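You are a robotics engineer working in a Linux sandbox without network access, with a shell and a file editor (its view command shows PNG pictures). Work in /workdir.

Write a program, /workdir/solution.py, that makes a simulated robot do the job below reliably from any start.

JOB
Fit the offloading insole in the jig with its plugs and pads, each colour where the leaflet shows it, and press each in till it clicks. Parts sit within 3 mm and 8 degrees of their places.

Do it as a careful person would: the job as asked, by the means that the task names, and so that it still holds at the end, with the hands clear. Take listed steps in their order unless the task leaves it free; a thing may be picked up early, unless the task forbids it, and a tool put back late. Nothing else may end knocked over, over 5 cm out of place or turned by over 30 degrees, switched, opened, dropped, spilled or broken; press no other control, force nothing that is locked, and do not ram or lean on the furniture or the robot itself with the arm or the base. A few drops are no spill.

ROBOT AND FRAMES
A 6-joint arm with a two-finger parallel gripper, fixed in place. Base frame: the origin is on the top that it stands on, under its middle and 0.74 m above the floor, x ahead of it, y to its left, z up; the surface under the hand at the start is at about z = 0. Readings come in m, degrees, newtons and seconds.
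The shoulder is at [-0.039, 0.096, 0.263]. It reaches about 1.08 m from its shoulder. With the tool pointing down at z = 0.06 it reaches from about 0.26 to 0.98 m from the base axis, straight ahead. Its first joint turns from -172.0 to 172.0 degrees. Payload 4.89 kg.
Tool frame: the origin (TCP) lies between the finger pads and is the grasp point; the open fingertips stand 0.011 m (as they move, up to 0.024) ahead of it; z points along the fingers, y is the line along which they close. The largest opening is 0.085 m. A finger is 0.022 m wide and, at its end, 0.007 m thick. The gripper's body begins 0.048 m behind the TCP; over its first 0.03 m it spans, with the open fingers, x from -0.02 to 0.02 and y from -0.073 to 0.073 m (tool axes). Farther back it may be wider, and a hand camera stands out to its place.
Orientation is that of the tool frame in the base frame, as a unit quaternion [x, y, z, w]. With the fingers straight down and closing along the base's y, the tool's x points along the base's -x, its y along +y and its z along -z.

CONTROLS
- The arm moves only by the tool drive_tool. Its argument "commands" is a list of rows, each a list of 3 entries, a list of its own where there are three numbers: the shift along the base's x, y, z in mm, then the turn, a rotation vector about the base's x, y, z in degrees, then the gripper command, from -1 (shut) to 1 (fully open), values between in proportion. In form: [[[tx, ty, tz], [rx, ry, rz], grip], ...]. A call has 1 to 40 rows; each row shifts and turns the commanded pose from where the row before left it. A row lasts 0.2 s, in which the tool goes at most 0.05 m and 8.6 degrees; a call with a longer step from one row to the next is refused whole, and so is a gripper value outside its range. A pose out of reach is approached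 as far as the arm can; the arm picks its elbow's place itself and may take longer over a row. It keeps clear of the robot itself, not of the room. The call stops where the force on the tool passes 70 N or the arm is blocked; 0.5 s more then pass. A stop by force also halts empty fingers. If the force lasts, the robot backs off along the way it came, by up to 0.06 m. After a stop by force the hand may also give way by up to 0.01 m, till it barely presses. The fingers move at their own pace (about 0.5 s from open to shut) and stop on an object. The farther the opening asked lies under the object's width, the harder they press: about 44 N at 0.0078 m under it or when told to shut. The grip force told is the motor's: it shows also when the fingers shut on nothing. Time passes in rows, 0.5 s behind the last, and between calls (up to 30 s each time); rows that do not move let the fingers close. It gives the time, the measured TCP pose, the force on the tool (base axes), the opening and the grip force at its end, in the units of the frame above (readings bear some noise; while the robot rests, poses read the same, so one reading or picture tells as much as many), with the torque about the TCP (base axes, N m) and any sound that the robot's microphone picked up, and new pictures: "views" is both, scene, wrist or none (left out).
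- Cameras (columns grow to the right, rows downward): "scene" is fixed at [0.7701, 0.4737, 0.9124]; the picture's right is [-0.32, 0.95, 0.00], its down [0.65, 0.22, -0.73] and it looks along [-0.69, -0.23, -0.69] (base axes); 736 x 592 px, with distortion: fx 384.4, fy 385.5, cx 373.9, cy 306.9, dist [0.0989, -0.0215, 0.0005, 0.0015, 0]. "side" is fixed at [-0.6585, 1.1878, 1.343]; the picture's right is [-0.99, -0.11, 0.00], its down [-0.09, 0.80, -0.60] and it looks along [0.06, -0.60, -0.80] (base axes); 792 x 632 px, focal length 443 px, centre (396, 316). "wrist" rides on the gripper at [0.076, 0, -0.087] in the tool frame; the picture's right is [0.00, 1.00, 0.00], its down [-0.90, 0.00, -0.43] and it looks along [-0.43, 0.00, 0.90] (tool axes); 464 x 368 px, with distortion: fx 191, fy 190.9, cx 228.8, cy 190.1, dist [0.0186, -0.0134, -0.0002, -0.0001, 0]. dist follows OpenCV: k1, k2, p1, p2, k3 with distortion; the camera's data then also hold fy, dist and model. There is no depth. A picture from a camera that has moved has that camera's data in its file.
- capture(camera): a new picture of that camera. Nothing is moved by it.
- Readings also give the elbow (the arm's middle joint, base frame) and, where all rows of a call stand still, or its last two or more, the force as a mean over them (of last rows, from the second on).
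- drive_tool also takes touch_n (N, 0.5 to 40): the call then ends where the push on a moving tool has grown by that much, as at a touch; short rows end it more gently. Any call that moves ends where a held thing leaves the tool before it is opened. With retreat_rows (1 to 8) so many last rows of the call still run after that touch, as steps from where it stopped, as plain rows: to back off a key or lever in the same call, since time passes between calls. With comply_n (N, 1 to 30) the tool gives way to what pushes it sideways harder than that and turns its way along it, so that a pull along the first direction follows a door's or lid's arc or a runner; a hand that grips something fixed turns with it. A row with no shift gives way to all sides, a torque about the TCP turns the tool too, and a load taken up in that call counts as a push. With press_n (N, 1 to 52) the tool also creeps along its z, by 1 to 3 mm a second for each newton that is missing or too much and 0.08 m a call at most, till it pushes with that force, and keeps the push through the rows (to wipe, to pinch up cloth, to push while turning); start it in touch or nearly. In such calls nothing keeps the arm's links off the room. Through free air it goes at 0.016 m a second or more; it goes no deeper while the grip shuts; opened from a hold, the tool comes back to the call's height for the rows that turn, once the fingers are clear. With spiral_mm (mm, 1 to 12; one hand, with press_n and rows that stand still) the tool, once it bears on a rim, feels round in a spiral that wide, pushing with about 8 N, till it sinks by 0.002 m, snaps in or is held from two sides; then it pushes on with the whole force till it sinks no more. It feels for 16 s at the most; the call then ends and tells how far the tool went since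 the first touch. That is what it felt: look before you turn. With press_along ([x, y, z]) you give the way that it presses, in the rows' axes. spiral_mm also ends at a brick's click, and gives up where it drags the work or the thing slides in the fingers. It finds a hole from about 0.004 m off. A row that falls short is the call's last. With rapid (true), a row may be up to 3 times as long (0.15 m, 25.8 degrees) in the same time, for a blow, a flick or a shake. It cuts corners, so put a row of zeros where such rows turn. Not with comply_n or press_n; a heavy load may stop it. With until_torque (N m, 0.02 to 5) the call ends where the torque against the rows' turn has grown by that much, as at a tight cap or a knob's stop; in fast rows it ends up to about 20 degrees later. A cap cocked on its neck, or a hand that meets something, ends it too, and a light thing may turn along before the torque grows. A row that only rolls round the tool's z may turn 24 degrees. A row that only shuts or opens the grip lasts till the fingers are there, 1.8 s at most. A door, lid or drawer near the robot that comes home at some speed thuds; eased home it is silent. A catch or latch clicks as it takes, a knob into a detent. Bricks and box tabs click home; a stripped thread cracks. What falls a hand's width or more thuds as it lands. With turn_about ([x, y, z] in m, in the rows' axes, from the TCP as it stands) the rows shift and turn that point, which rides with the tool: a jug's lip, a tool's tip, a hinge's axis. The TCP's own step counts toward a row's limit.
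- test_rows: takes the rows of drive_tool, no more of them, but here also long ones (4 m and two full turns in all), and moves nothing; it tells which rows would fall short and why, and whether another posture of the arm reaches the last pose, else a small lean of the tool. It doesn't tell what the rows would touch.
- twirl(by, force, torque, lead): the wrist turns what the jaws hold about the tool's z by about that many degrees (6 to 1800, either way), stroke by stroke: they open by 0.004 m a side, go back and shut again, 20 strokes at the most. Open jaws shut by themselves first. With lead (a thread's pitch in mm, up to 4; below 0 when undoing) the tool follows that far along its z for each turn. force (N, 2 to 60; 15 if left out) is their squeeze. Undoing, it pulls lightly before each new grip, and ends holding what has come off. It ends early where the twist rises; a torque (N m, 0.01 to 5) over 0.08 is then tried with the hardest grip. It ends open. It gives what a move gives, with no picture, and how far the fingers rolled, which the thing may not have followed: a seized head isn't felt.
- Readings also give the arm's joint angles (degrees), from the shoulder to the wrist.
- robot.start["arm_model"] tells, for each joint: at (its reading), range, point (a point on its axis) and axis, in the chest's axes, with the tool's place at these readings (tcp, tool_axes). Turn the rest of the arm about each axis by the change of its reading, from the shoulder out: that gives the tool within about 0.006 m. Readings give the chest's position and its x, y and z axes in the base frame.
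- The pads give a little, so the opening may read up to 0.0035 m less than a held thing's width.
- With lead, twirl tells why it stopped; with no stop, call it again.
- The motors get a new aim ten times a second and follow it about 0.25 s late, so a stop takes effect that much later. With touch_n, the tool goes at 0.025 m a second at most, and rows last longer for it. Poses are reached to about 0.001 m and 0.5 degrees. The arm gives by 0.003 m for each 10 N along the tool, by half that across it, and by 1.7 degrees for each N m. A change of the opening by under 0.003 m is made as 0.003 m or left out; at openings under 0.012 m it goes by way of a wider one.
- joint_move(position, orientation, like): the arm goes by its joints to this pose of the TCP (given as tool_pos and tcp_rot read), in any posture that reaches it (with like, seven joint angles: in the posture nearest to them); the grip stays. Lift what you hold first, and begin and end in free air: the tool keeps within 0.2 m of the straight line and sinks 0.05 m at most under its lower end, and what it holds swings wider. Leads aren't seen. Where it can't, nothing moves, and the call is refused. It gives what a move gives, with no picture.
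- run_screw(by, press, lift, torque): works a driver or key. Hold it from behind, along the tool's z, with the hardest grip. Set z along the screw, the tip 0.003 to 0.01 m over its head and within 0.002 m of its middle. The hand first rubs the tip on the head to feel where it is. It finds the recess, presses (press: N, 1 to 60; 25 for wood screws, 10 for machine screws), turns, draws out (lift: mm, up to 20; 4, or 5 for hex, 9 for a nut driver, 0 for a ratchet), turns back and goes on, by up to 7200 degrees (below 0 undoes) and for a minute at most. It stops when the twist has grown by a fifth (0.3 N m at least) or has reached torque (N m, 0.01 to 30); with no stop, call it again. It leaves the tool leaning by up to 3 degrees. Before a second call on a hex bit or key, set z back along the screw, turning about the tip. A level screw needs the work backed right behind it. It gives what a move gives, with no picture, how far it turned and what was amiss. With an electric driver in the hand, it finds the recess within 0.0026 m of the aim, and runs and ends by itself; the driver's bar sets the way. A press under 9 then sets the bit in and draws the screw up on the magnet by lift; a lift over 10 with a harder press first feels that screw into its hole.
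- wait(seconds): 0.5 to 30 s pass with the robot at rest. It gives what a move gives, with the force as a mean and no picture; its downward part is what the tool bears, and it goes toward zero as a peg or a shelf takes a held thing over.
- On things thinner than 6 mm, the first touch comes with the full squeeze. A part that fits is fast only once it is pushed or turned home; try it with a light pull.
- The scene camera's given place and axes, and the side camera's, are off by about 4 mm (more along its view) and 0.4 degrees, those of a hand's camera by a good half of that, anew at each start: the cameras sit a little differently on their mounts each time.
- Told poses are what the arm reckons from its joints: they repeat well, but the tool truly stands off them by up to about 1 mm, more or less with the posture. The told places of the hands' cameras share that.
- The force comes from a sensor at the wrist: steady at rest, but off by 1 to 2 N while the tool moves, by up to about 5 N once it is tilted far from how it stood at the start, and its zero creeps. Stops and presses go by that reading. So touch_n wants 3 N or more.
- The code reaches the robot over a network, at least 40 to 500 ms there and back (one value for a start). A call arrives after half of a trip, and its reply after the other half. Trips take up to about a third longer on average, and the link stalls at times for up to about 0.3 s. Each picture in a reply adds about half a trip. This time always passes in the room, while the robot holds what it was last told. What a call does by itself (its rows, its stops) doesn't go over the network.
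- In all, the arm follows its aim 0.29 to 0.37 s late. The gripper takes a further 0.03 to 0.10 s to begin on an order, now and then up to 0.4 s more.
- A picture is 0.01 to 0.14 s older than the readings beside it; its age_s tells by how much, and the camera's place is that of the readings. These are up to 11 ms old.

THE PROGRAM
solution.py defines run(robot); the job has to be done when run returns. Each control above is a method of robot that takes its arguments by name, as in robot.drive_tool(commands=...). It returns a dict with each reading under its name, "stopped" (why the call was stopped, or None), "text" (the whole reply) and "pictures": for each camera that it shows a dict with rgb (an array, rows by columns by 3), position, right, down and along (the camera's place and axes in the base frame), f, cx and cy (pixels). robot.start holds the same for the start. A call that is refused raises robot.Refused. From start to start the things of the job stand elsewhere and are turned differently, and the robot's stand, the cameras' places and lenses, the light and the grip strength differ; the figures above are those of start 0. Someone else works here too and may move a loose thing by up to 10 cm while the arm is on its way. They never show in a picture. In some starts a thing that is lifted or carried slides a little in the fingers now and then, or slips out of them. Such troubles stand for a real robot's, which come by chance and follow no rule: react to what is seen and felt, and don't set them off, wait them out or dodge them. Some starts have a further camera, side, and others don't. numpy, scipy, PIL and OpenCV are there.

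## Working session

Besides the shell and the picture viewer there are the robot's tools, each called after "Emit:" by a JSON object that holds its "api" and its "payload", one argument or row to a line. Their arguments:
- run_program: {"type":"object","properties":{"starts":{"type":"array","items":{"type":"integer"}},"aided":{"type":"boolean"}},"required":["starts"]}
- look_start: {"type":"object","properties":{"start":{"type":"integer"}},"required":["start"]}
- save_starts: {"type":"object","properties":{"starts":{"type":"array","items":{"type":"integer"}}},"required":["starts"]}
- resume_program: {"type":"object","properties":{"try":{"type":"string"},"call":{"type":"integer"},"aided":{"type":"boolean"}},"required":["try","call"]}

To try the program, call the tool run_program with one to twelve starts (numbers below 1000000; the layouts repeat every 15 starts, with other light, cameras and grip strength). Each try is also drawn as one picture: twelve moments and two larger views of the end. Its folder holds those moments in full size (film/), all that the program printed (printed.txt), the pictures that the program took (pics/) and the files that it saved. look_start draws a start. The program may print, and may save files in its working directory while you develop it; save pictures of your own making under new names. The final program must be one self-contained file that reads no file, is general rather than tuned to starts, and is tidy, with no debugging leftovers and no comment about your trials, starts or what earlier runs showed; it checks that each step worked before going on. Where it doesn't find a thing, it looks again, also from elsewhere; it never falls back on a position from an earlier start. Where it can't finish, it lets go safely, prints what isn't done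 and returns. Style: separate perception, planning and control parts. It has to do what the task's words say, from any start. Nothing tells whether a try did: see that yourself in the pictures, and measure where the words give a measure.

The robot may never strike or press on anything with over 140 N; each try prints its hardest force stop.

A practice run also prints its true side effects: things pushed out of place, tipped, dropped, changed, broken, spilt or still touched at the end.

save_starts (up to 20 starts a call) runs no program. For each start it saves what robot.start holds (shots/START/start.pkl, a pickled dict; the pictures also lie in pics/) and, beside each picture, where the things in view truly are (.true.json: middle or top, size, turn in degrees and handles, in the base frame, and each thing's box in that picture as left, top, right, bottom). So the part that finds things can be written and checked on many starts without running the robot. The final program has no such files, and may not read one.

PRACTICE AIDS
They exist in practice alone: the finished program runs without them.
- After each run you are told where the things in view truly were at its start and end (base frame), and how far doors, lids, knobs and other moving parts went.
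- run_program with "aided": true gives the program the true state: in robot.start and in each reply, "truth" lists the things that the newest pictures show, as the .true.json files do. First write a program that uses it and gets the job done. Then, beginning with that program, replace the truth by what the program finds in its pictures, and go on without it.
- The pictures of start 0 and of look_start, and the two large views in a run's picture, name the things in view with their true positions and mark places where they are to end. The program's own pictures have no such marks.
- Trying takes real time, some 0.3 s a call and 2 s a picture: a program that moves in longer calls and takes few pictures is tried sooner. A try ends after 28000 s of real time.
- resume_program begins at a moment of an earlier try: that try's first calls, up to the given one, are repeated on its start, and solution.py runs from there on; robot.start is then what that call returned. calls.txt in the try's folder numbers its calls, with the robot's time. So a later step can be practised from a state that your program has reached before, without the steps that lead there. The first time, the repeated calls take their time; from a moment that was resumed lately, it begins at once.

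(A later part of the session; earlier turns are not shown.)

```bash
cd /workdir && ls && cat src/32_grasp.py
```

```text
__pycache__
dev
pics
runs
shots
solution.py
src
src_016
src_019
src_020
src_020pre
src_021
src_024
src_034
src_042
start0
tab.py


# ======================================================================================
# Planning: grasps
# ======================================================================================

APPROACH = 0.03
HOVER = 0.016
FITTING_BITE = 0.5 * MM
SWINGS = sorted(range(-150, 181, 30), key=abs)
LOW_LEANS = (-67, -64, 64, 67)


@dataclass
class Grip:
    """Two opposite places on a part, with points that each jaw should cover.

    A firm grip has a jaw flat on a side; skew is how far the two places are from facing each other.
    """
    across: np.ndarray
    entry: np.ndarray
    middle: np.ndarray
    width: float
    contacts: np.ndarray
    firm: bool = True
    skew: float = 0.0

    def tool(self, roll=0, offset=0.0, bite=0.0):
        """The tool in the part's frame, rolled about the jaws' line, its tips a bite past the middle."""
        z = turn(self.across, roll) @ self.entry
        x = np.cross(self.across, z)
        return Pose(np.c_[x, self.across, z], self.middle - offset * x + (bite - fingertip_reach(self.width)) * z)

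    def covered(self, tool):
        """The share of its points that the worse placed jaw has on its pad."""
        x, _, z = tool.inv()(self.contacts).transpose(2, 0, 1)
        return np.mean((np.abs(x) < FINGER_WIDTH / 2 - MM) & (z < fingertip_reach(self.width)), axis=1).min()


@functools.lru_cache(maxsize=None)
def wall_grips(shape):
    sides = np.roll(shape.outline, -1, axis=0) - shape.outline
    normals = np.round(np.degrees(np.arctan2(-sides[:, 0], sides[:, 1])), 2)
    wall = np.outer(np.linspace(shape.LEAD_IN, shape.WALL_TOP, 10), UP)
    grips = []
    for bearing in np.unique(np.r_[normals, normals + 180, np.arange(0, 360, 15)] % 360):
        along, across, _ = turn("z", bearing - 90).T
        t, s = shape.outline @ along[:2], shape.outline @ across[:2]
        faces = [t[s > s.max() - 0.05 * MM], t[s < s.min() + 0.05 * MM]]
        low, high = max(face.min() for face in faces), min(face.max() for face in faces)
        firm = low < high + 0.5 * MM and max(map(len, faces)) > 1
        skew = np.degrees(np.arctan2(max(0.0, low - high), np.ptp(s)))
        if skew < 12:
            slack = max(0.0, 5 * MM - abs(high - low) / 2) if firm else 0.0
            at = (low + high) / 2 + np.clip(shape.centroid @ along - (low + high) / 2, -slack, slack)
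            contacts = np.array([np.clip(at, face.min(), face.max()) * along + end * across + wall
                                 for face, end in zip(faces, (s.max(), s.min()))])
            grips.append(Grip(across, -UP, contacts.mean(axis=(0, 1)), np.ptp(s), contacts, firm, skew))
    return grips


def face_grips(shape):
    """Grips by the top and the underside, for a part that lies on its side."""
    a = np.radians(np.arange(0, 360, 36))
    patch = (5.5 * MM if shape.flat_top else 2 * MM) * np.c_[np.cos(a), np.sin(a)]
    contacts = np.array([at_height(patch, 0), at_height(patch, shape.height)])
    return [Grip(side * UP, shape.long_axis, shape.height / 2 * UP, shape.height, contacts) for side in (-1, 1)]


def least_width(shape):
    return min(grip.width for grip in wall_grips(shape))


@functools.lru_cache(maxsize=None)
def finger_skin(width, gap):
    """Points (tool frame) round the space that the fingers' ends sweep as they close a gap on a part."""
    half, points = FINGER_WIDTH / 2, []
    for back in np.arange(0, 16, 3) * MM:
        outer = gap + np.interp(back, [0, 0.012], [FINGER_THICKNESS, 0.014])
        points += [(x, side * (width / 2 + y), fingertip_reach(width) - back)
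                   for x in np.linspace(-half, half, 5) for y in np.linspace(0, outer, 4) for side in (-1, 1)
                   if back == 0 or y == outer or abs(x) == half]
    return np.array(points)


def free_gap(terrain, tool, width, bites=(0.0,)):
    """For each further advance of the tool, the widest room beside the part that the fingers have."""
    gaps = np.zeros(len(bites))
    for gap in (2.5 * MM, 5 * MM):
        points = tool(finger_skin(width, gap)) + np.multiply.outer(bites, tool.R[:, 2])[:, None]
        gaps[(points[..., 2] - terrain.under(points)).min(axis=1) > 1 * MM] = gap
    return gaps


def backed_off(tool, distance=APPROACH):
    return tool.shifted(-distance * tool.R[:, 2])


@dataclass
class Plan:
    """Where to take a part and where to bring it; hold is the part's pose in the tool's frame."""
    pick: Pose
    drop: Pose
    hold: Pose
    width: float
    stance: Stance


def workable(room, tool, stance, margin=3 * MM):
    return all(room.clearance(pose, stance, working=True) > margin for pose in (tool, backed_off(tool)))


def routable(room, plan, tool_now, flipped_now):
    """Whether clear routes lead to a plan's pick and, if the part is gripped there, on to its drop."""
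    start = [tool_now] if plan.stance.flipped == flipped_now else room.flip_places(tool_now)[:1]
    stops = [*start, backed_off(plan.pick)] + ([plan.drop.shifted(APPROACH * UP)] if plan.width else [])
    return all(next(room.routes(a, b, plan.stance), None) is not None for a, b in zip(stops, stops[1:]))


def misgivings(pick, width, failed):
    """The cost of a pick for being like those of plans that failed, in its grip or in its very pose."""
    alike = [plan.pick for plan in failed if abs(plan.width - width) < 1.5 * MM]
    return sum(3 + 6 * (np.linalg.norm(pick.step_from(other) / [1, 1, 1, 2, 2, 2]) < 12) for other in alike)


def plan_fitting(part, socket, room, tool_now, flipped_now, failed):
    """A straight grip from above on an upright part that also reaches its socket, or None."""
    mouth, narrowest = socket.mouth(room.insole), least_width(part.shape)
    options = []
    for grip, flipped in itertools.product(wall_grips(part.shape), (False, True)):
        grasp = grip.tool(bite=FITTING_BITE)
        pick = part.pose @ grasp
        gap, doubt = free_gap(part.terrain, pick, grip.width)[0], misgivings(pick, grip.width, failed)
        stance = Stance(flipped, grip.width + 2 * gap)
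        if grip.firm and grip.width < 1.12 * narrowest and gap and doubt < 18 and workable(room, pick, stance):
            for equivalent in part.shape.equivalents():
                drop = mouth @ equivalent @ grasp
                now, at_pick, at_drop = (room.coordinates(tool, flipped)[3] for tool in (tool_now, pick, drop))
                behind_camera = np.linalg.norm((drop([0.08, 0, 0]) - room.insole.p)[:2])
                cost = (abs(at_pick - now) / 200 + abs(at_drop - at_pick) / 100 + behind_camera / 0.08
                        + (grip.width - narrowest - gap) / MM + doubt + 8 * (flipped != flipped_now))
                options.append((cost, Plan(pick, drop, (equivalent @ grasp).inv() @ equivalent, grip.width, stance)))
    options.sort(key=lambda option: option[0])
    return next((plan for _, plan in options
                 if workable(room, plan.drop, plan.stance) and routable(room, plan, tool_now, flipped_now)), None)


def best_release(shape, hold, width):
    """The tool's tilt that leaves a held part most nearly upright: cost, tilt and the tool's height."""
    tilts = np.arange(-60, 26, 5)
    ups = -np.c_[np.sin(np.radians(tilts)), np.zeros(len(tilts)), np.cos(np.radians(tilts))]
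    lean = np.degrees(np.arccos(np.clip(ups @ hold.R[:, 2], -1, 1)))
    heights = hold(shape.points) @ ups.T
    lowest = np.minimum(heights.min(axis=0), (finger_corners(width) @ ups.T).min(axis=0) - MM)
    fall = heights.min(axis=0) - lowest
    on_long_side = np.ptp(heights, axis=0) < 1.3 * least_width(shape)
    outcome = np.minimum.reduce([np.where(lean < 32, lean / 10, 99),
                                 np.where(on_long_side, 12 + np.abs(lean - 85) / 5, 99), 24 + (180 - lean) / 8])
    costs = outcome + fall / (1.5 * MM) + 99 * (fall > 5 * MM) + np.abs(tilts) / 40
    k = np.argmin(costs)
    return costs[k], tilts[k], -lowest[k]


def awkward_grasps(part):
    """Grasps on a part however it lies, each with its cost and the best way to put the part down.

    The hand may come in aslant to the grip, away from an obstacle; the jaws then turn the part straight.
    """
    bites, offsets = np.arange(4, -4.1, -1) * MM, np.array([-9.9, -8.5, -6, -3, 0, 3, 6, 8.5, 9.9]) * MM
    grips = wall_grips(part.shape) + face_grips(part.shape)
    rolls = [*range(-180, 180, 10), *LOW_LEANS]
    for grip, roll, slant in itertools.product(grips, rolls, (0, -12, 12, -22, 22)):
        R = turn(grip.tool(roll).R[:, 0], slant)
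        lying = part.pose @ Pose(R, grip.middle - R @ grip.middle)
        axes = (lying @ grip.tool(roll)).R
        dip, cant, lean = (angle_between(axis, UP) - rest for axis, rest in zip(axes.T, (90, 90, 180)))
        if abs(lean) > 72 or abs(cant) > 38 or dip > 35:
            continue
        for offset in offsets if grip.firm else offsets[1:-1]:
            gaps = np.minimum(free_gap(part.terrain, lying @ grip.tool(roll, offset), grip.width, bites),
                              (MAX_OPENING - grip.width) / 2)
            for k in np.flatnonzero(gaps > abs(slant) / 12 * 2 * MM)[:3:2]:
                grasp = grip.tool(roll, offset, bites[k])
                covered = grip.covered(part.pose.inv() @ lying @ grasp)
                if covered >= 0.2:
                    cost, tilt, height = best_release(part.shape, grasp.inv(), grip.width)
                    cost += (8 * max(0, 0.7 - covered) + 0.6 * max(0, 2 - bites[k] / MM) + (5 - gaps[k] / MM) / 2
                             + abs(lean) / 40 + abs(cant) / 15 + abs(slant) / 8 + (offset / 0.007) ** 2
                             + (not grip.firm) + grip.skew / 5)
                    if cost < 90:
                        yield cost, lying @ grasp, grasp.inv(), grip.width, gaps[k], tilt, height


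def plan_release(room, spots, hold, shape, tilt, height, tool_now, stance):
    """The tool pose that puts a held part down on the first of the spots that it can reach."""
    heading = room.coordinates(tool_now, stance.flipped)[3]
    for spot, swing in itertools.product(spots, SWINGS):
        R = hand_down(heading + swing) @ turn("y", -tilt)
        drop = Pose(R, spot - R @ hold(shape.centre) * [1, 1, 0] + height * UP)
        if room.clearance(drop, stance, working=True) > 6 * MM and workable(room, drop, stance):
            return drop
    return None


def plan_moving(part, room, spots, tool_now, flipped_now, failed):
    """A plan that brings a part to a free spot, as nearly upright as one grip can; or None."""
    options = [(cost + misgivings(pick, width, failed) + 2.5 * (flipped != flipped_now),
                Stance(flipped, width + 2 * gap), pick, hold, width, tilt, height)
               for cost, pick, hold, width, gap, tilt, height in awkward_grasps(part) for flipped in (False, True)]
    options.sort(key=lambda option: option[0])
    for margin, (_, stance, pick, hold, width, tilt, height) in itertools.product((3 * MM, 1 * MM), options):
        if workable(room, pick, stance, margin):
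            drop = plan_release(room, spots[stance.flipped], hold, part.shape, tilt, height, pick, stance)
            plan = Plan(pick, drop, hold, width, stance)
            if drop is not None and routable(room, plan, tool_now, flipped_now):
                return plan
    return None


def hemmed_in(part, shift, room):
    """How little room the hand would have round a part after a shift."""
    corners = part.pose(part.shape.points) + shift
    middle, floor = part.position + shift, corners[:, 2].min() + 3 * MM
    rings = corners + np.multiply.outer(np.arange(0, 16, 2) * MM, unit((corners - middle) * [1, 1, 0]))
    headroom = min(box_distance(middle[:2], *STAND_PLATE[:, :2]), room.wall_distance(middle[None])[0])
    return 1.5 * (part.terrain.under(rings).max(axis=1) > floor).sum() + max(0.0, 0.06 - headroom) / 0.005


def strokes(part, room):
    """Straight slides that a part is free to make and that give it more room, with their costs."""
    corners, present = part.pose(part.shape.points), hemmed_in(part, np.zeros(3), room)
    for bearing, length in itertools.product(range(0, 360, 10), (0.02, 0.035, 0.05)):
        stroke = length * turn("z", bearing)[:, 0]
        heights = part.terrain.under(corners + np.linspace(0, stroke, 13)[:, None])
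        rubbing = np.mean(heights > corners[:, 2].min() + 3 * MM, axis=1)
        cost = hemmed_in(part, stroke, room)
        if cost < present and rubbing[-1] <= rubbing[0] and rubbing.max() < rubbing[0] + 0.2:
            yield cost, stroke


def pushers(part, stroke):
    """Poses of the shut fingers behind a part from which they can make a stroke, with their costs."""
    corners, way, side = part.pose(part.shape.points), unit(stroke), np.cross(UP, unit(stroke))
    bearing = np.degrees(np.arctan2(way[1], way[0]))
    for swing, tilt, height in itertools.product(SWINGS, (0, 20, -20, 40, -40, -50, -60), (3 * MM, 6 * MM)):
        R = hand_down(bearing + swing) @ turn("y", -tilt)
        tool = Pose(R, (corners[:, 2].min() + height - (finger_skin(0, 0) @ R[2]).min()) * UP)
        skin = tool(finger_skin(0, 0))
        blade = skin[skin[:, 2] < corners[:, 2].max() + MM]
        front = blade[blade @ way > (blade @ way).max() - 3 * MM].mean(axis=0)
        for aside in (0, -3 * MM, 3 * MM):
            shift = (((corners @ way).min() - (blade @ way).max() - 2 * MM) * way
                     + ((part.position - front) @ side + aside) * side)
            swept = skin + shift + np.linspace(0, stroke, 13)[:, None]
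            if (swept[..., 2] - part.terrain.under(swept)).min() > MM:
                yield (height + abs(aside)) / (3 * MM) + abs(tilt) / 40 + abs(wrap(swing, 90)) / 15, tool.shifted(shift)


def plan_pushing(part, room, tool_now, flipped_now, failed):
    """A stroke of the shut fingertips, from pick to drop, that slides a part into the open; or None."""
    options = [(cost + effort + misgivings(pick, 0, failed) + 2.5 * (flipped != flipped_now),
                Plan(pick, pick.shifted(stroke), pick.inv() @ part.pose, 0, Stance(flipped, 0)))
               for cost, stroke in strokes(part, room) for effort, pick in pushers(part, stroke)
               for flipped in (False, True)]
    for _, plan in sorted(options, key=lambda option: option[0]):
        tools = (Pose(plan.pick.R, point) for point in np.linspace(plan.pick.p, plan.drop.p, 5))
        if all(workable(room, tool, plan.stance) for tool in tools) and routable(room, plan, tool_now, flipped_now):
            return plan
    return None
```

```bash
cd /workdir && cat src/44_fitter.py
```

```text
# ======================================================================================
# Control: the job
# ======================================================================================

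class Fitter:
    """Takes the parts to their sockets and presses them home."""

    ATTEMPTS = 14
    SQUEEZE = 7 * MM
    ENTRY = 2.9 * MM
    MOST_FORCE = 57
    STIFFNESS = 10 / (3 * MM)

    def __init__(self, arm, scout):
        self.arm, self.scout, self.room = arm, scout, arm.room
        self.in_hand = None

    def fit(self, socket, colour):
        """Fits one part till it clicks; one that lies awkwardly is first set upright."""
        near, places, failed, nudged = socket.mouth(self.room.insole).p, [], [], False
        for _ in range(self.ATTEMPTS):
            try:
                lead = self.scout.search(colour, near)
                near = lead.position
                if not nudged and self.scout.lies_on(lead, socket):
                    nudged = True
                    self.hover_over(socket)
                    return self.press(socket, colour)
                self.arm.set_posture(self.posture(near, socket))
                part = self.scout.measure(lead)
                now = self.arm.tool, self.arm.flipped
                plan = plan_fitting(part, socket, self.room, *now, failed) if part.upright else None
                if plan is not None:
                    self.take(part, plan, failed)
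                    self.insert(socket, plan)
                    near = socket.middle(self.room.insole)
                    if self.posture(near, socket) != self.arm.flipped:
                        self.scout.expect(colour, near)
                        self.hover_over(socket)
                    return self.press(socket, colour)
                places.append(part.position)
                near, nudged = self.rearrange(part, self.scout.spots_for(places, socket), failed), False
            except Setback as setback:
                print(f"{socket.name}: {setback}; trying again")
                near = self.recover(socket, near)
                if isinstance(setback, InsoleMoved):
                    self.scout.relocate_insole()
        raise Unfinished(f"the {colour} part could not be fitted")

    def posture(self, position, socket):
        """Whether to flip the wrist so as to reach a part and, if it can be, to press at its socket too."""
        at_part = self.room.postures_at(position)
        at_socket = self.room.pressing_postures(socket.middle(self.room.insole))
        if not at_part:
            return bool(np.linalg.norm(position[:2]) < 0.5)
        return min(at_part, key=lambda flipped: (flipped not in at_socket, flipped != self.arm.flipped))

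    def rearrange(self, part, spots, failed):
        """Carries an awkward part to a free spot, or slides it into the open; tells where it then lies."""
        now = self.arm.tool, self.arm.flipped
        plan = plan_moving(part, self.room, spots, *now, failed)
        if plan is not None:
            self.take(part, plan, failed)
            return self.put_down(plan.drop)
        plan = plan_pushing(part, self.room, *now, failed)
        if plan is None:
            raise Setback(f"there is no room to grip the {part.colour} part")
        failed.append(plan)
        return self.push(part, plan)

    def push(self, part, plan):
        """Slides a part with the shut fingertips, stopping at any resistance; tells where it then lies."""
        arm = self.arm
        self.scout.expect(part.colour, part.position)
        arm.set_posture(plan.stance.flipped)
        arm.go(backed_off(plan.pick), plan.stance.opening)
        if arm.feel(plan.pick, force=5) < 2.5 * MM:
            arm.feel(plan.drop, 0, 6)
        place = arm.tool(plan.hold(part.shape.centre))
        arm.line(backed_off(arm.commanded), 0.01)
        self.scout.keep(self.scout.sightings[:-1] + [Sighting(part.colour, place)])
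        return place

    def take(self, part, plan, failed):
        """Grips a part and lifts it; a plan that fails in this is added to the failed ones."""
        arm = self.arm
        failed.append(plan)
        self.scout.expect(part.colour, part.position)
        arm.set_posture(plan.stance.flipped)
        arm.go(backed_off(plan.pick), plan.stance.opening)
        if arm.feel(plan.pick, force=5) < 2.5 * MM:
            arm.grip(plan.width - self.SQUEEZE)
        if not arm.holds(plan.width):
            arm.grip(plan.stance.opening)
            arm.line(backed_off(plan.pick))
            raise Setback(f"the {part.colour} part wasn't gripped")
        self.scout.keep(self.scout.sightings[:-1])
        self.in_hand = (part, plan)
        plan.hold = plan.hold.shifted(arm.tool.inv()(plan.pick.p) * [1, 0, 1])
        arm.line(backed_off(plan.pick), 0.01)
        self.check_hold()
        failed.pop()

    def check_hold(self):
        part, plan = self.in_hand
        if not self.arm.holds(plan.width):
            raise Setback(f"the {part.colour} part slipped")

    def put_down(self, drop):
        """Lowers the held part till it touches, lets go, and tells where it lies."""
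        arm, (part, plan) = self.arm, self.in_hand
        arm.go(drop.shifted(APPROACH * UP))
        arm.feel(drop.shifted(-0.8 * MM * UP), 12 * MM)
        place = arm.tool(plan.hold(part.shape.centre))
        self.let_go(plan.width + 10 * MM)
        arm.line(backed_off(arm.commanded, 0.02).shifted(0.02 * UP), 0.01)
        self.scout.expect(part.colour, place)
        return place

    def let_go(self, opening):
        self.arm.grip(min(opening, MAX_OPENING))
        self.in_hand = None

    def recover(self, socket, near):
        """Frees the hand after a setback and tells where to look for the part next."""
        if self.in_hand is None:
            return near
        arm, (part, plan) = self.arm, self.in_hand
        _, tilt, height = best_release(part.shape, plan.hold, plan.width)
        spots = self.scout.spots_for([arm.tool.p], socket)[arm.flipped]
        drop = plan_release(self.room, spots, plan.hold, part.shape, tilt, height - 2 * MM, arm.tool, plan.stance)
        for place in (drop or plan.pick, plan.pick):
            if arm.reading["finger_force"] > 4:
                with contextlib.suppress(Setback):
                    return self.put_down(place)
        if arm.reading["finger_force"] > 4:
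            arm.feel(Pose(arm.tool.R, [*arm.tool.p[:2], fingertip_reach(plan.width)]), 0.03)
            self.let_go(plan.width + 10 * MM)
            arm.rise(0.04)
        self.in_hand, place = None, np.r_[arm.tool([0, 0, 0.024])[:2], LYING_HEIGHT]
        self.scout.expect(part.colour, place)
        return place

    def measure_hold(self, view, leeway, clutter=0):
        """The held part's pose in the hand from a picture; None if it isn't within a leeway of the known one."""
        part, plan = self.in_hand
        hold = fit_held(view, part.shape, plan.hold, clutter)
        return hold if hold is not None and abs(hold.p[0] - plan.hold.p[0]) < leeway else None

    def aim(self, socket, plan):
        """From a picture of both, the tool pose that puts the held part in its socket's mouth.

        Rims behind the part can confuse its outline, so a doubtful look is repeated from elsewhere.
        """
        arm, shape = self.arm, socket.shape
        for back in (3 * MM, 10 * MM, -4 * MM):
            arm.line(plan.drop.shifted(HOVER * UP - back * plan.drop.R[:, 0]), 0.008)
            self.check_hold()
            view = arm.look()
            hidden = view.hand_mask() | view.fill([(view.tool @ plan.hold)(shape.points)], 5)
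            fit, share = fit_insole(view, self.room.insole, [1.5, 1.5, 0.4, 0.1, 0.1, 0.3], self.scout.empty, hidden)
            if share < 0.6:
                raise InsoleMoved("the insole isn't where it was")
            hold = self.measure_hold(view, 1.2 * MM, rim_mask(view, fit.pose))
            if hold is not None:
                plan.hold = plan.hold.nudged(hold.step_from(plan.hold) / 2)
                held, mouth = view.tool @ plan.hold, socket.mouth(fit.pose)
                spin = turn("z", wrap(mouth.yaw - held.yaw, 360 / shape.symmetry))
                return Pose(spin @ view.tool.R, mouth.p + spin @ (view.tool.p - held.p))
        raise Setback("the part has shifted in the fingers")

    def insert(self, socket, plan):
        """Brings the held part into the mouth of its pocket and lets go."""
        arm = self.arm
        hold = self.measure_hold(arm.look(), 1.8 * MM)
        if hold is None:
            raise Setback("the part doesn't sit in the fingers as planned")
        plan.hold = hold
        arm.go(plan.drop.shifted(APPROACH * UP))
        if not self.enter(self.aim(socket, plan)):
            arm.rise(HOVER, 4 * MM)
            raise Setback("the part doesn't enter its pocket")
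        self.check_hold()
        self.let_go(plan.width + 6 * MM)
        arm.rise(socket.shape.height + 8 * MM, 0.008)

    def enter(self, mouth):
        """Lowers the part past the rim, circling while it bears on it; tells whether it is in.

        A load that circling doesn't shift, at some depth, is that of the fingertips on a neighbour.
        """
        arm, rest = self.arm, self.arm.upward_force
        arm.line_up(mouth.shifted(3 * MM * UP))
        arm.drive([lift((mouth.p[2] - self.ENTRY - arm.commanded.p[2]) / 4)] * 4)
        if arm.upward_force - rest < 2.5 and mouth.p[2] - arm.tool.p[2] > 1.8 * MM:
            return True
        for radius, depth in ((1.3, 1.9 * MM), (1.9, 1.5 * MM), (2.6, 1.5 * MM)):
            self.check_hold()
            ease = lift(max(0.0, arm.upward_force - rest - 5) / self.STIFFNESS)
            arm.drive([ease, *circling(radius), -ease, lift(0)])
            if mouth.p[2] - arm.tool.p[2] > depth:
                return True
        return False

    def hover_over(self, socket):
        """Brings the empty hand over a socket, in a posture for pressing."""
        arm, point = self.arm, socket.middle(self.room.insole)
        arm.set_posture(self.posture(point, socket))
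        heading = self.room.coordinates(arm.tool, arm.flipped)[3]
        tools = [Pose(hand_down(heading + swing), point + 0.025 * UP) for swing in SWINGS]
        tool = next((tool for tool in tools if workable(self.room, tool, Stance(arm.flipped))), tools[0])
        arm.go(tool.shifted(APPROACH * UP), REST_OPENING)

    def press(self, socket, colour):
        """Presses the part with the shut fingertips, harder by degrees, till it clicks."""
        arm, clicks, middle = self.arm, self.arm.clicks, socket.middle(self.room.insole)
        seated = Pose(arm.commanded.R, middle + (socket.shape.height - POCKET_DEPTH + fingertip_reach(0)) * UP)
        arm.asked = 0.0
        arm.drive(arm.steps_to(seated.shifted(0.015 * UP), 0.008) + [lift(0)] * 2)
        rest = arm.upward_force
        if not self.bed_in(seated):
            arm.rise(0.03)
            self.scout.expect(colour, middle)
            raise Setback("the part lies askew on its pocket")
        for _ in range(9):
            missing = self.MOST_FORCE - (arm.upward_force - rest)
            if arm.clicks > clicks or missing < 4:
                break
            arm.drive([lift(-min(10, missing) / self.STIFFNESS / 2)] * 2)
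        arm.line(seated.shifted(0.035 * UP), 0.012)
        self.scout.keep([s for s in self.scout.sightings if np.linalg.norm((s.position - middle)[:2]) > 0.015])
        if arm.clicks == clicks and self.scout.lacking([(socket, colour)]):
            self.scout.expect(colour, middle)
            raise Setback("the part isn't in its pocket")
        self.scout.filled.append(socket)
        if arm.clicks == clicks:
            raise Unfinished(f"the {colour} part was pressed, but no click was heard")

    def bed_in(self, seated):
        """Feels for the part and nudges it while it stands too high; tells whether it has sunk in."""
        arm = self.arm
        for x, y in ((3, 0), (-3, 0), (0, 3), (0, -3), (0, 0)):
            if arm.feel(seated.shifted(-2 * MM * UP), 0.01, 5) < 6 * MM:
                return True
            slide = np.r_[seated.R @ [x, y, 0], 0, 0, 0]
            arm.drive([lift(-2 * MM)] * 2 + [slide, lift(0), lift(8 * MM), -slide])
        return False


def fit_all(steps, fitter, scout):
    """Works through the steps, looks the insole over, and returns the sockets that are done."""
    done = set()
    for _ in range(2):
        for socket, colour in steps:
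            if socket in done:
                continue
            try:
                fitter.fit(socket, colour)
                done.add(socket)
                print(f"{socket.name}: the {colour} part clicked in")
            except (Unfinished, Setback) as reason:
                print(f"{socket.name}: {reason}")
        with contextlib.suppress(Setback):
            done -= scout.lacking(steps)
        if len(done) == len(steps):
            break
        scout.start_afresh(done)
    return done


def run(robot):
    arm, done = Arm(robot), set()
    scout = Scout(arm)
    try:
        scout.find_insole()
        steps = scout.read_leaflet()
        scout.survey_boards()
        done = fit_all(steps, Fitter(arm, scout), scout)
    except (Unfinished, Setback) as reason:
        print(f"Stopped: {reason}")
    undone = [socket.name for socket in SOCKETS if socket not in done]
    print("Not done: " + ", ".join(undone) if undone else "All parts are fitted.")
```

```bash
cd /workdir && sed -n 60,90p runs/046_start130/printed.txt | cut -c1-260; cat dev/t43.py; cat dev/rl.py | head -60; cat src/40_arm.py
```

```text
[ 383.2 # 45]   move [186.47 -51.88  35.2 ] lean 20 dip 20 head -171 -> [281.86 -19.87  34.83] lean 20 dip 20 head -171 w 14.0 open 24.0 flipped True hold [ 6.  -0.  20.8] result tilt 0
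[ 395.2 # 45]   grip asked 7.0 reads 14.0 force 25
[ 403.5 # 45]   feel in put_down short 0.7 [-0.9, -1.0, 1.9]
[ 421.5 # 49] fit yellow [280.81 -21.26  13.63] yaw 68.6 tilt 0.0 misfit 0.82 low 8.1
[ 421.5 # 49]   way up 1.92 at 0.094
[ 432.6 # 49]   grip asked 7.0 reads 14.0 force 26
[ 434.2 # 50]   held [ 0.3   0.02  0.1   0.   -0.02 -0.11]
[ 439.4 # 51]   insole [-0.08 -0.15  0.42 -0.06 -0.   -0.23] share 0.96
[ 439.4 # 51]   held [ 0.1  -0.07  0.02  0.    0.01 -0.51]
[ 444.4 # 51]   entry 4 [-0.06 -0.12 -3.29  0.2 ] [-0.9, -0.7, 0.4] [0.12, -0.15, 0.03]
[ 451.1 # 51]   feel in bed_in short 3.9 [-0.6, 0.2, 0.6]
[ 453.4 # 51]    ['heard: snap'] [0.1, 0.4, 15.6] z 48.2
second ball: the yellow part clicked in
[ 455.0 # 51] flip to False
[ 479.1 # 55] fit yellow [408.92 493.38   7.4 ] yaw -76.9 tilt 90.0 misfit 0.74 low 0.3
[ 479.1 # 55]   way up 2.30 at 0.094
[ 479.1 # 55]   move [418.3  496.44  28.75] lean 10 dip 10 head -165 -> [365.18 313.64  23.49] lean 60 dip -60 head -75 w 16.2 open 26.2 flipped False hold [-6.    0.   22.74] result tilt 20
[ 493.2 # 55]   STOP stopped in row 1: the force on the tool passed its limit at 90 N (the readings are from after the stop); the commanded pose is now the measured one [0.4204, 0.4972, 0.0355] [40.3, 41.1, 0.0, 97.1, 128.2, 87.3, -154.5]
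[ 493.2 # 55]   grip asked 9.2 reads 16.4 force 1
[ 495.2 # 55]   grip asked 26.2 reads 25.9 force 0
fifth ball: the yellow part wasn't gripped; trying again
[ 510.1 # 59] fit yellow [405.6  488.03   7.3 ] yaw 100.4 tilt 89.4 misfit 0.65 low 0.2
[ 510.1 # 59]   way up -2.41 at 0.096
[ 510.1 # 59]   move [414.8  486.52  27.74] lean 9 dip 1 head -168 -> [363.78 316.32  25.69] lean 60 dip -60 head -78 w 14.0 open 24.0 flipped False hold [-8.5 -0.  20.8] result tilt 30
[ 525.6 # 59]   grip asked 7.0 reads 14.8 force 32
[ 545.9 # 59] flip to True
[ 582.0 # 63] fit yellow [361.08 326.68   5.47] yaw 170.3 tilt 0.0 misfit 0.37 low -0.0
[ 582.0 # 63]   way up 0.33 at 0.094
[ 593.2 # 64]   way up -0.37 at 0.075
[ 605.0 # 65]   way up 0.74 at 0.094
[ 609.2 # 66]   way up 0.84 at 0.095
from rl import *
log,views,pal,insole=load('043_start134')
near=[.422,-.1505,.005]
o=outlines_of(views[10:14],pal,'red',near); sh=SHAPE_OF['red']
pose,mis=fit_part(sh,o); print(pose.p,pose.yaw,mis)
v=views[10]; ss=sight_parts(v,pal,v.hand_mask()); target=min((s for s in ss if s.colour=='red'),key=lambda s:np.linalg.norm(s.position-near))
T=Terrain([x.blob for x in o],[s for s in ss if s is not target],pal,insole,pose.p); part=Part('red',sh,pose,T,True)
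pickle.dump((pose.R,pose.p,T.low,T.heights),open('/tmp/part134.pkl','wb'))
g=sorted(awkward_grasps(part),key=lambda e:e[0])
for cost,pick,hold,width,gap,tilt,h in g[:40:2]:
    print('cost %.1f lean %.0f dir %.0f w %.1f gap %.1f'%(cost,angle_between(pick.R[:,2],-UP),np.degrees(np.arctan2(pick.R[1,2],pick.R[0,2])),width/MM,gap/MM),np.round(hold(sh.centre)/MM,1))
im=cv2.cvtColor(np.uint8(np.clip(T.heights/0.012,0,1)*200),cv2.COLOR_GRAY2BGR)[50:130,50:130]; im=cv2.resize(im,None,fx=8,fy=8,interpolation=cv2.INTER_NEAREST)
f=lambda p:np.int32(((p[:,:2]-T.low)/MM-50+.5)*8)
cv2.polylines(im,[f(pose(at_height(sh.outline,0)))],True,(0,0,255),1)
B=np.array([[-.134,-.135],[.134,-.135],[.134,.135],[-.134,.135]]); cv2.polylines(im,[f(level([.26,-.107,0],-135)(at_height(B,0)))],True,(0,255,0),1)
a=draw(o,sh,[pose],r=40,sc=4,out=None,cols=2)
cv2.imwrite('/workdir/pics/v.png',np.hstack([im[::-1],a[:640]]))
"""replay helpers"""
import sys,pickle; sys.path.insert(0,'/workdir/dev')
from lib import *
np.set_printoptions(precision=2, suppress=True, linewidth=200)
def load(run):
    log=pickle.load(open(f'/workdir/runs/{run}/log.pkl','rb'))
    views=[]
    for l in log:
        v=View(l['pic']); v.tool=Pose(l['R'],l['p']); v.opening=l['w']; v.camera=Pose(*l['cam']); views.append(v)
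    m=log[0]['meta']
    return log,views,Palette(m['white']),Pose(*m['insole'])
def outlines_of(views,pal,colour,near):
    out=[]
    for v in views:
        px=v.project(np.array(near))
        bl=[b for b in find_blobs(v,pal,colour,v.hand_mask(),20)]
        b=min(bl,key=lambda b:np.linalg.norm(b.pixel-px))
        out.append(Outline(b,v.hand_mask()))
    return out
def draw(outlines,shape,poses,r=40,sc=5,out='/workdir/pics/v.png',cols=4):
    ims=[]
    for o in outlines:
        v=o.view; c=np.round(o.blob.pixel)
        im=cv2.getRectSubPix(np.ascontiguousarray(v.rgb[...,::-1].astype(np.uint8)),(2*r+1,2*r+1),tuple(map(float,c)))
        im=cv2.resize(im,None,fx=sc,fy=sc,interpolation=cv2.INTER_CUBIC)
        f=lambda p:((p-c+r+.5)*sc-.5)
        for pose,col in zip(poses,[(255,0,0),(0,160,0),(255,0,255)]):
            h=cv2.convexHull(np.float32(f(v.project(pose(shape.points)))))
            cv2.polylines(im,[np.int32(h*16)],True,col,1,cv2.LINE_AA,4)
        for p,s in zip(f(o.points),o.sigma): cv2.circle(im,tuple(np.int32(p*16)),20,(0,0,0) if s<.3 else (255,255,255),-1,cv2.LINE_AA,4)
        ims.append(im)
    while len(ims)%cols: ims.append(ims[0]*0)
    im=np.vstack([np.hstack(ims[i:i+cols]) for i in range(0,len(ims),cols)])
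    if out: cv2.imwrite(out,im)
    return im


# ======================================================================================
# Control: the arm
# ======================================================================================

class Setback(Exception):
    """A move didn't work out; the step can be tried afresh."""


class InsoleMoved(Setback):
    """The insole has to be found again."""


class Unfinished(Exception):
    """A step can't be done."""


def lift(height):
    """A step straight up."""
    return np.r_[0, 0, height / MM, 0, 0, 0]


def circling(radius):
    """Steps out to a level circle (mm), round it with a slight twisting, and back to its middle."""
    a = np.radians(np.arange(0, 406, 45))
    points = radius * np.c_[np.cos(a), np.sin(a), np.zeros((len(a), 3)), 0.6 * np.sin(2 * a)]
    return list(np.diff(np.pad(points, ((1, 1), (0, 0))), axis=0))


class Arm:
    """The robot's moves and senses in terms of poses.

    Rows are steps of the commanded pose, which the tool trails a little, so both are kept.
    """

    TRAIL = np.array([0.55, 0.55, 0.55, 0.3, 0.3, 0.3])

    def __init__(self, robot):
        self.robot = robot
        self.room = Room(Kinematics(robot.start))
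        self.asked = MAX_OPENING
        self.clicks = 0
        self.camera_offset = Pose()
        self.mounts = []
        self.read(robot.start)
        self.hand_view(robot.start["pictures"]["wrist"])
        self.commanded = self.tool

    def read(self, reading):
        self.reading = reading
        self.tool = Pose(Rotation.from_quat(reading["tcp_rot"]).as_matrix(), reading["tool_pos"])
        self.opening = reading["gripper_width"]
        self.flipped = reading["joint angles"][5] < 0
        self.halted = reading["stopped"] or next(
            (line for line in reading["text"].splitlines() if line.startswith("out of reach")), None)
        self.clicks += any(line.startswith("heard") and ("snap" in line or "click" in line)
                           for line in reading["text"].splitlines())

    @property
    def mount(self):
        """The hand camera's told pose in the tool's frame, averaged over the readings' noise."""
        return self.mounts[0].nudged(np.mean([mount.step_from(self.mounts[0]) for mount in self.mounts], axis=0))

    def hand_view(self, picture):
        view = View(picture)
        self.mounts.append(self.tool.inv() @ view.told)
        self.tool = view.tool = view.told @ self.mount.inv()
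        view.camera, view.opening = view.told @ self.camera_offset, self.opening
        return view

    def look(self):
        return self.hand_view(self.robot.capture(camera="wrist")["pictures"]["wrist"])

    def rows(self, steps):
        grip = float(np.clip(2 * self.asked / MAX_OPENING - 1, -1, 1))
        return [[list(map(float, step[:3])), list(map(float, step[3:])), grip] for step in steps]

    def drive(self, steps, **options):
        """Runs steps (mm and degrees) as rows; tells whether they ran to their end."""
        for first in range(0, len(steps), 40):
            try:
                self.read(self.robot.drive_tool(commands=self.rows(steps[first:first + 40]), **options))
            except self.robot.Refused as refusal:
                self.halted = str(refusal)
            if self.halted:
                self.commanded = self.tool
                return False
        self.commanded = functools.reduce(Pose.nudged, steps, self.commanded)
        if np.linalg.norm(self.reading["force"]) < 3.5:
            self.commanded = self.tool.nudged(np.clip(self.commanded.step_from(self.tool), -self.TRAIL, self.TRAIL))
        return True

    def steps_to(self, goal, length, start=None):
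        step = goal.step_from(start or self.commanded)
        count = int(max(np.linalg.norm(step[:3]) * MM / length, np.linalg.norm(step[3:]) / 7.5)) + 1
        return [step / count] * count

    def line(self, goal, length=0.02):
        return self.drive(self.steps_to(goal, length))

    def line_up(self, goal):
        """Goes to a goal close by and corrects what the tool is then off sideways."""
        self.line(goal, 6 * MM)
        for _ in range(2):
            error = goal.step_from(self.tool) * [1, 1, 0, 0, 0, 0]
            if np.abs(error).max() > 0.55:
                self.drive([0.8 * error * (np.abs(error) > 0.55)])

    def rise(self, height, length=0.02):
        return self.line(self.commanded.shifted(height * UP), length)

    @property
    def upward_force(self):
        return self.reading["force"][2]

    def feel(self, goal, slow=6 * MM, force=4):
        """Goes straight to a goal, the last stretch slowly; tells how far short a touch stopped it."""
        way = unit(goal.p - self.commanded.p)
        near = goal.shifted(-way * min(slow, np.linalg.norm(goal.p - self.commanded.p) / 2))
        if self.drive(self.steps_to(near, 4 * MM) + self.steps_to(goal, 1 * MM, near), touch_n=force):
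            return 0.0
        return max(0.0, (goal.p - self.tool.p) @ way)

    def grip(self, opening):
        self.asked = opening
        self.drive([lift(0)])

    def holds(self, width):
        return -4 * MM < self.opening - width < 3 * MM and self.reading["finger_force"] > 4

    def steps_along(self, path):
        return [b.step_from(a) for a, b in zip([self.commanded] + path, path)]

    def accepts(self, path):
        """Whether the robot itself, which is stricter about its own body, can follow a path."""
        steps = self.steps_along(path[::-(len(path) // 40 + 1)][::-1]) or [lift(0)]
        try:
            return "every row is in reach" in self.robot.test_rows(commands=self.rows(steps))["text"]
        except self.robot.Refused:
            return False

    def go(self, goal, opening=None):
        """Goes by a clear route, with the jaws as they are or set to an opening on the way."""
        self.asked = self.asked if opening is None else opening
        routes = self.room.routes(self.commanded, goal, Stance(self.flipped, max(self.asked, self.opening)))
        path = next(filter(self.accepts, routes), None)
        if path is None:
            raise Setback("there is no clear route")
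        if not self.drive(self.steps_along(path) or [lift(0)]):
            raise Setback(f"the arm didn't get there ({self.halted})")

    def set_posture(self, flipped):
        """Turns the wrist over, with an empty hand and in free air, if it isn't that way yet."""
        if flipped == self.flipped:
            return
        for place in self.room.flip_places(self.tool)[:9:2]:
            angles = self.room.kinematics.solve(place, flipped)[0]
            self.go(place, REST_OPENING)
            try:
                self.read(self.robot.joint_move(position=place.p.tolist(), like=np.insert(angles, 2, 0).tolist(),
                                                orientation=Rotation.from_matrix(place.R).as_quat().tolist()))
            except self.robot.Refused:
                continue
            self.commanded = self.tool
            if flipped == self.flipped:
                return
        raise Setback("the wrist didn't turn over")

    def view(self, point, distance, slant=0, heading=None, taken=()):
        """Brings the hand camera to the best free viewpoint of a point and takes a picture."""
        mount, failures = self.mount @ self.camera_offset, 0
        now = self.room.coordinates(self.tool, self.flipped)[3]
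        options = viewpoints(point, distance, slant, mount, now if heading is None else heading,
                             heading is not None, taken)
        options = [(cost + 12 * (flipped != self.flipped), flipped, tool)
                   for cost, tool in options for flipped in (False, True)]
        for _, flipped, tool in sorted(options, key=lambda option: option[0]):
            if (self.room.clearance(tool, Stance(flipped)) > Room.MARGIN
                    and self.room.in_line_of_sight(tool(mount.p), point)):
                try:
                    self.set_posture(flipped)
                    self.go(tool, REST_OPENING)
                    return self.look()
                except Setback:
                    failures += 1
                    if failures > 5:
                        break
        raise Setback("there is no free viewpoint")
```

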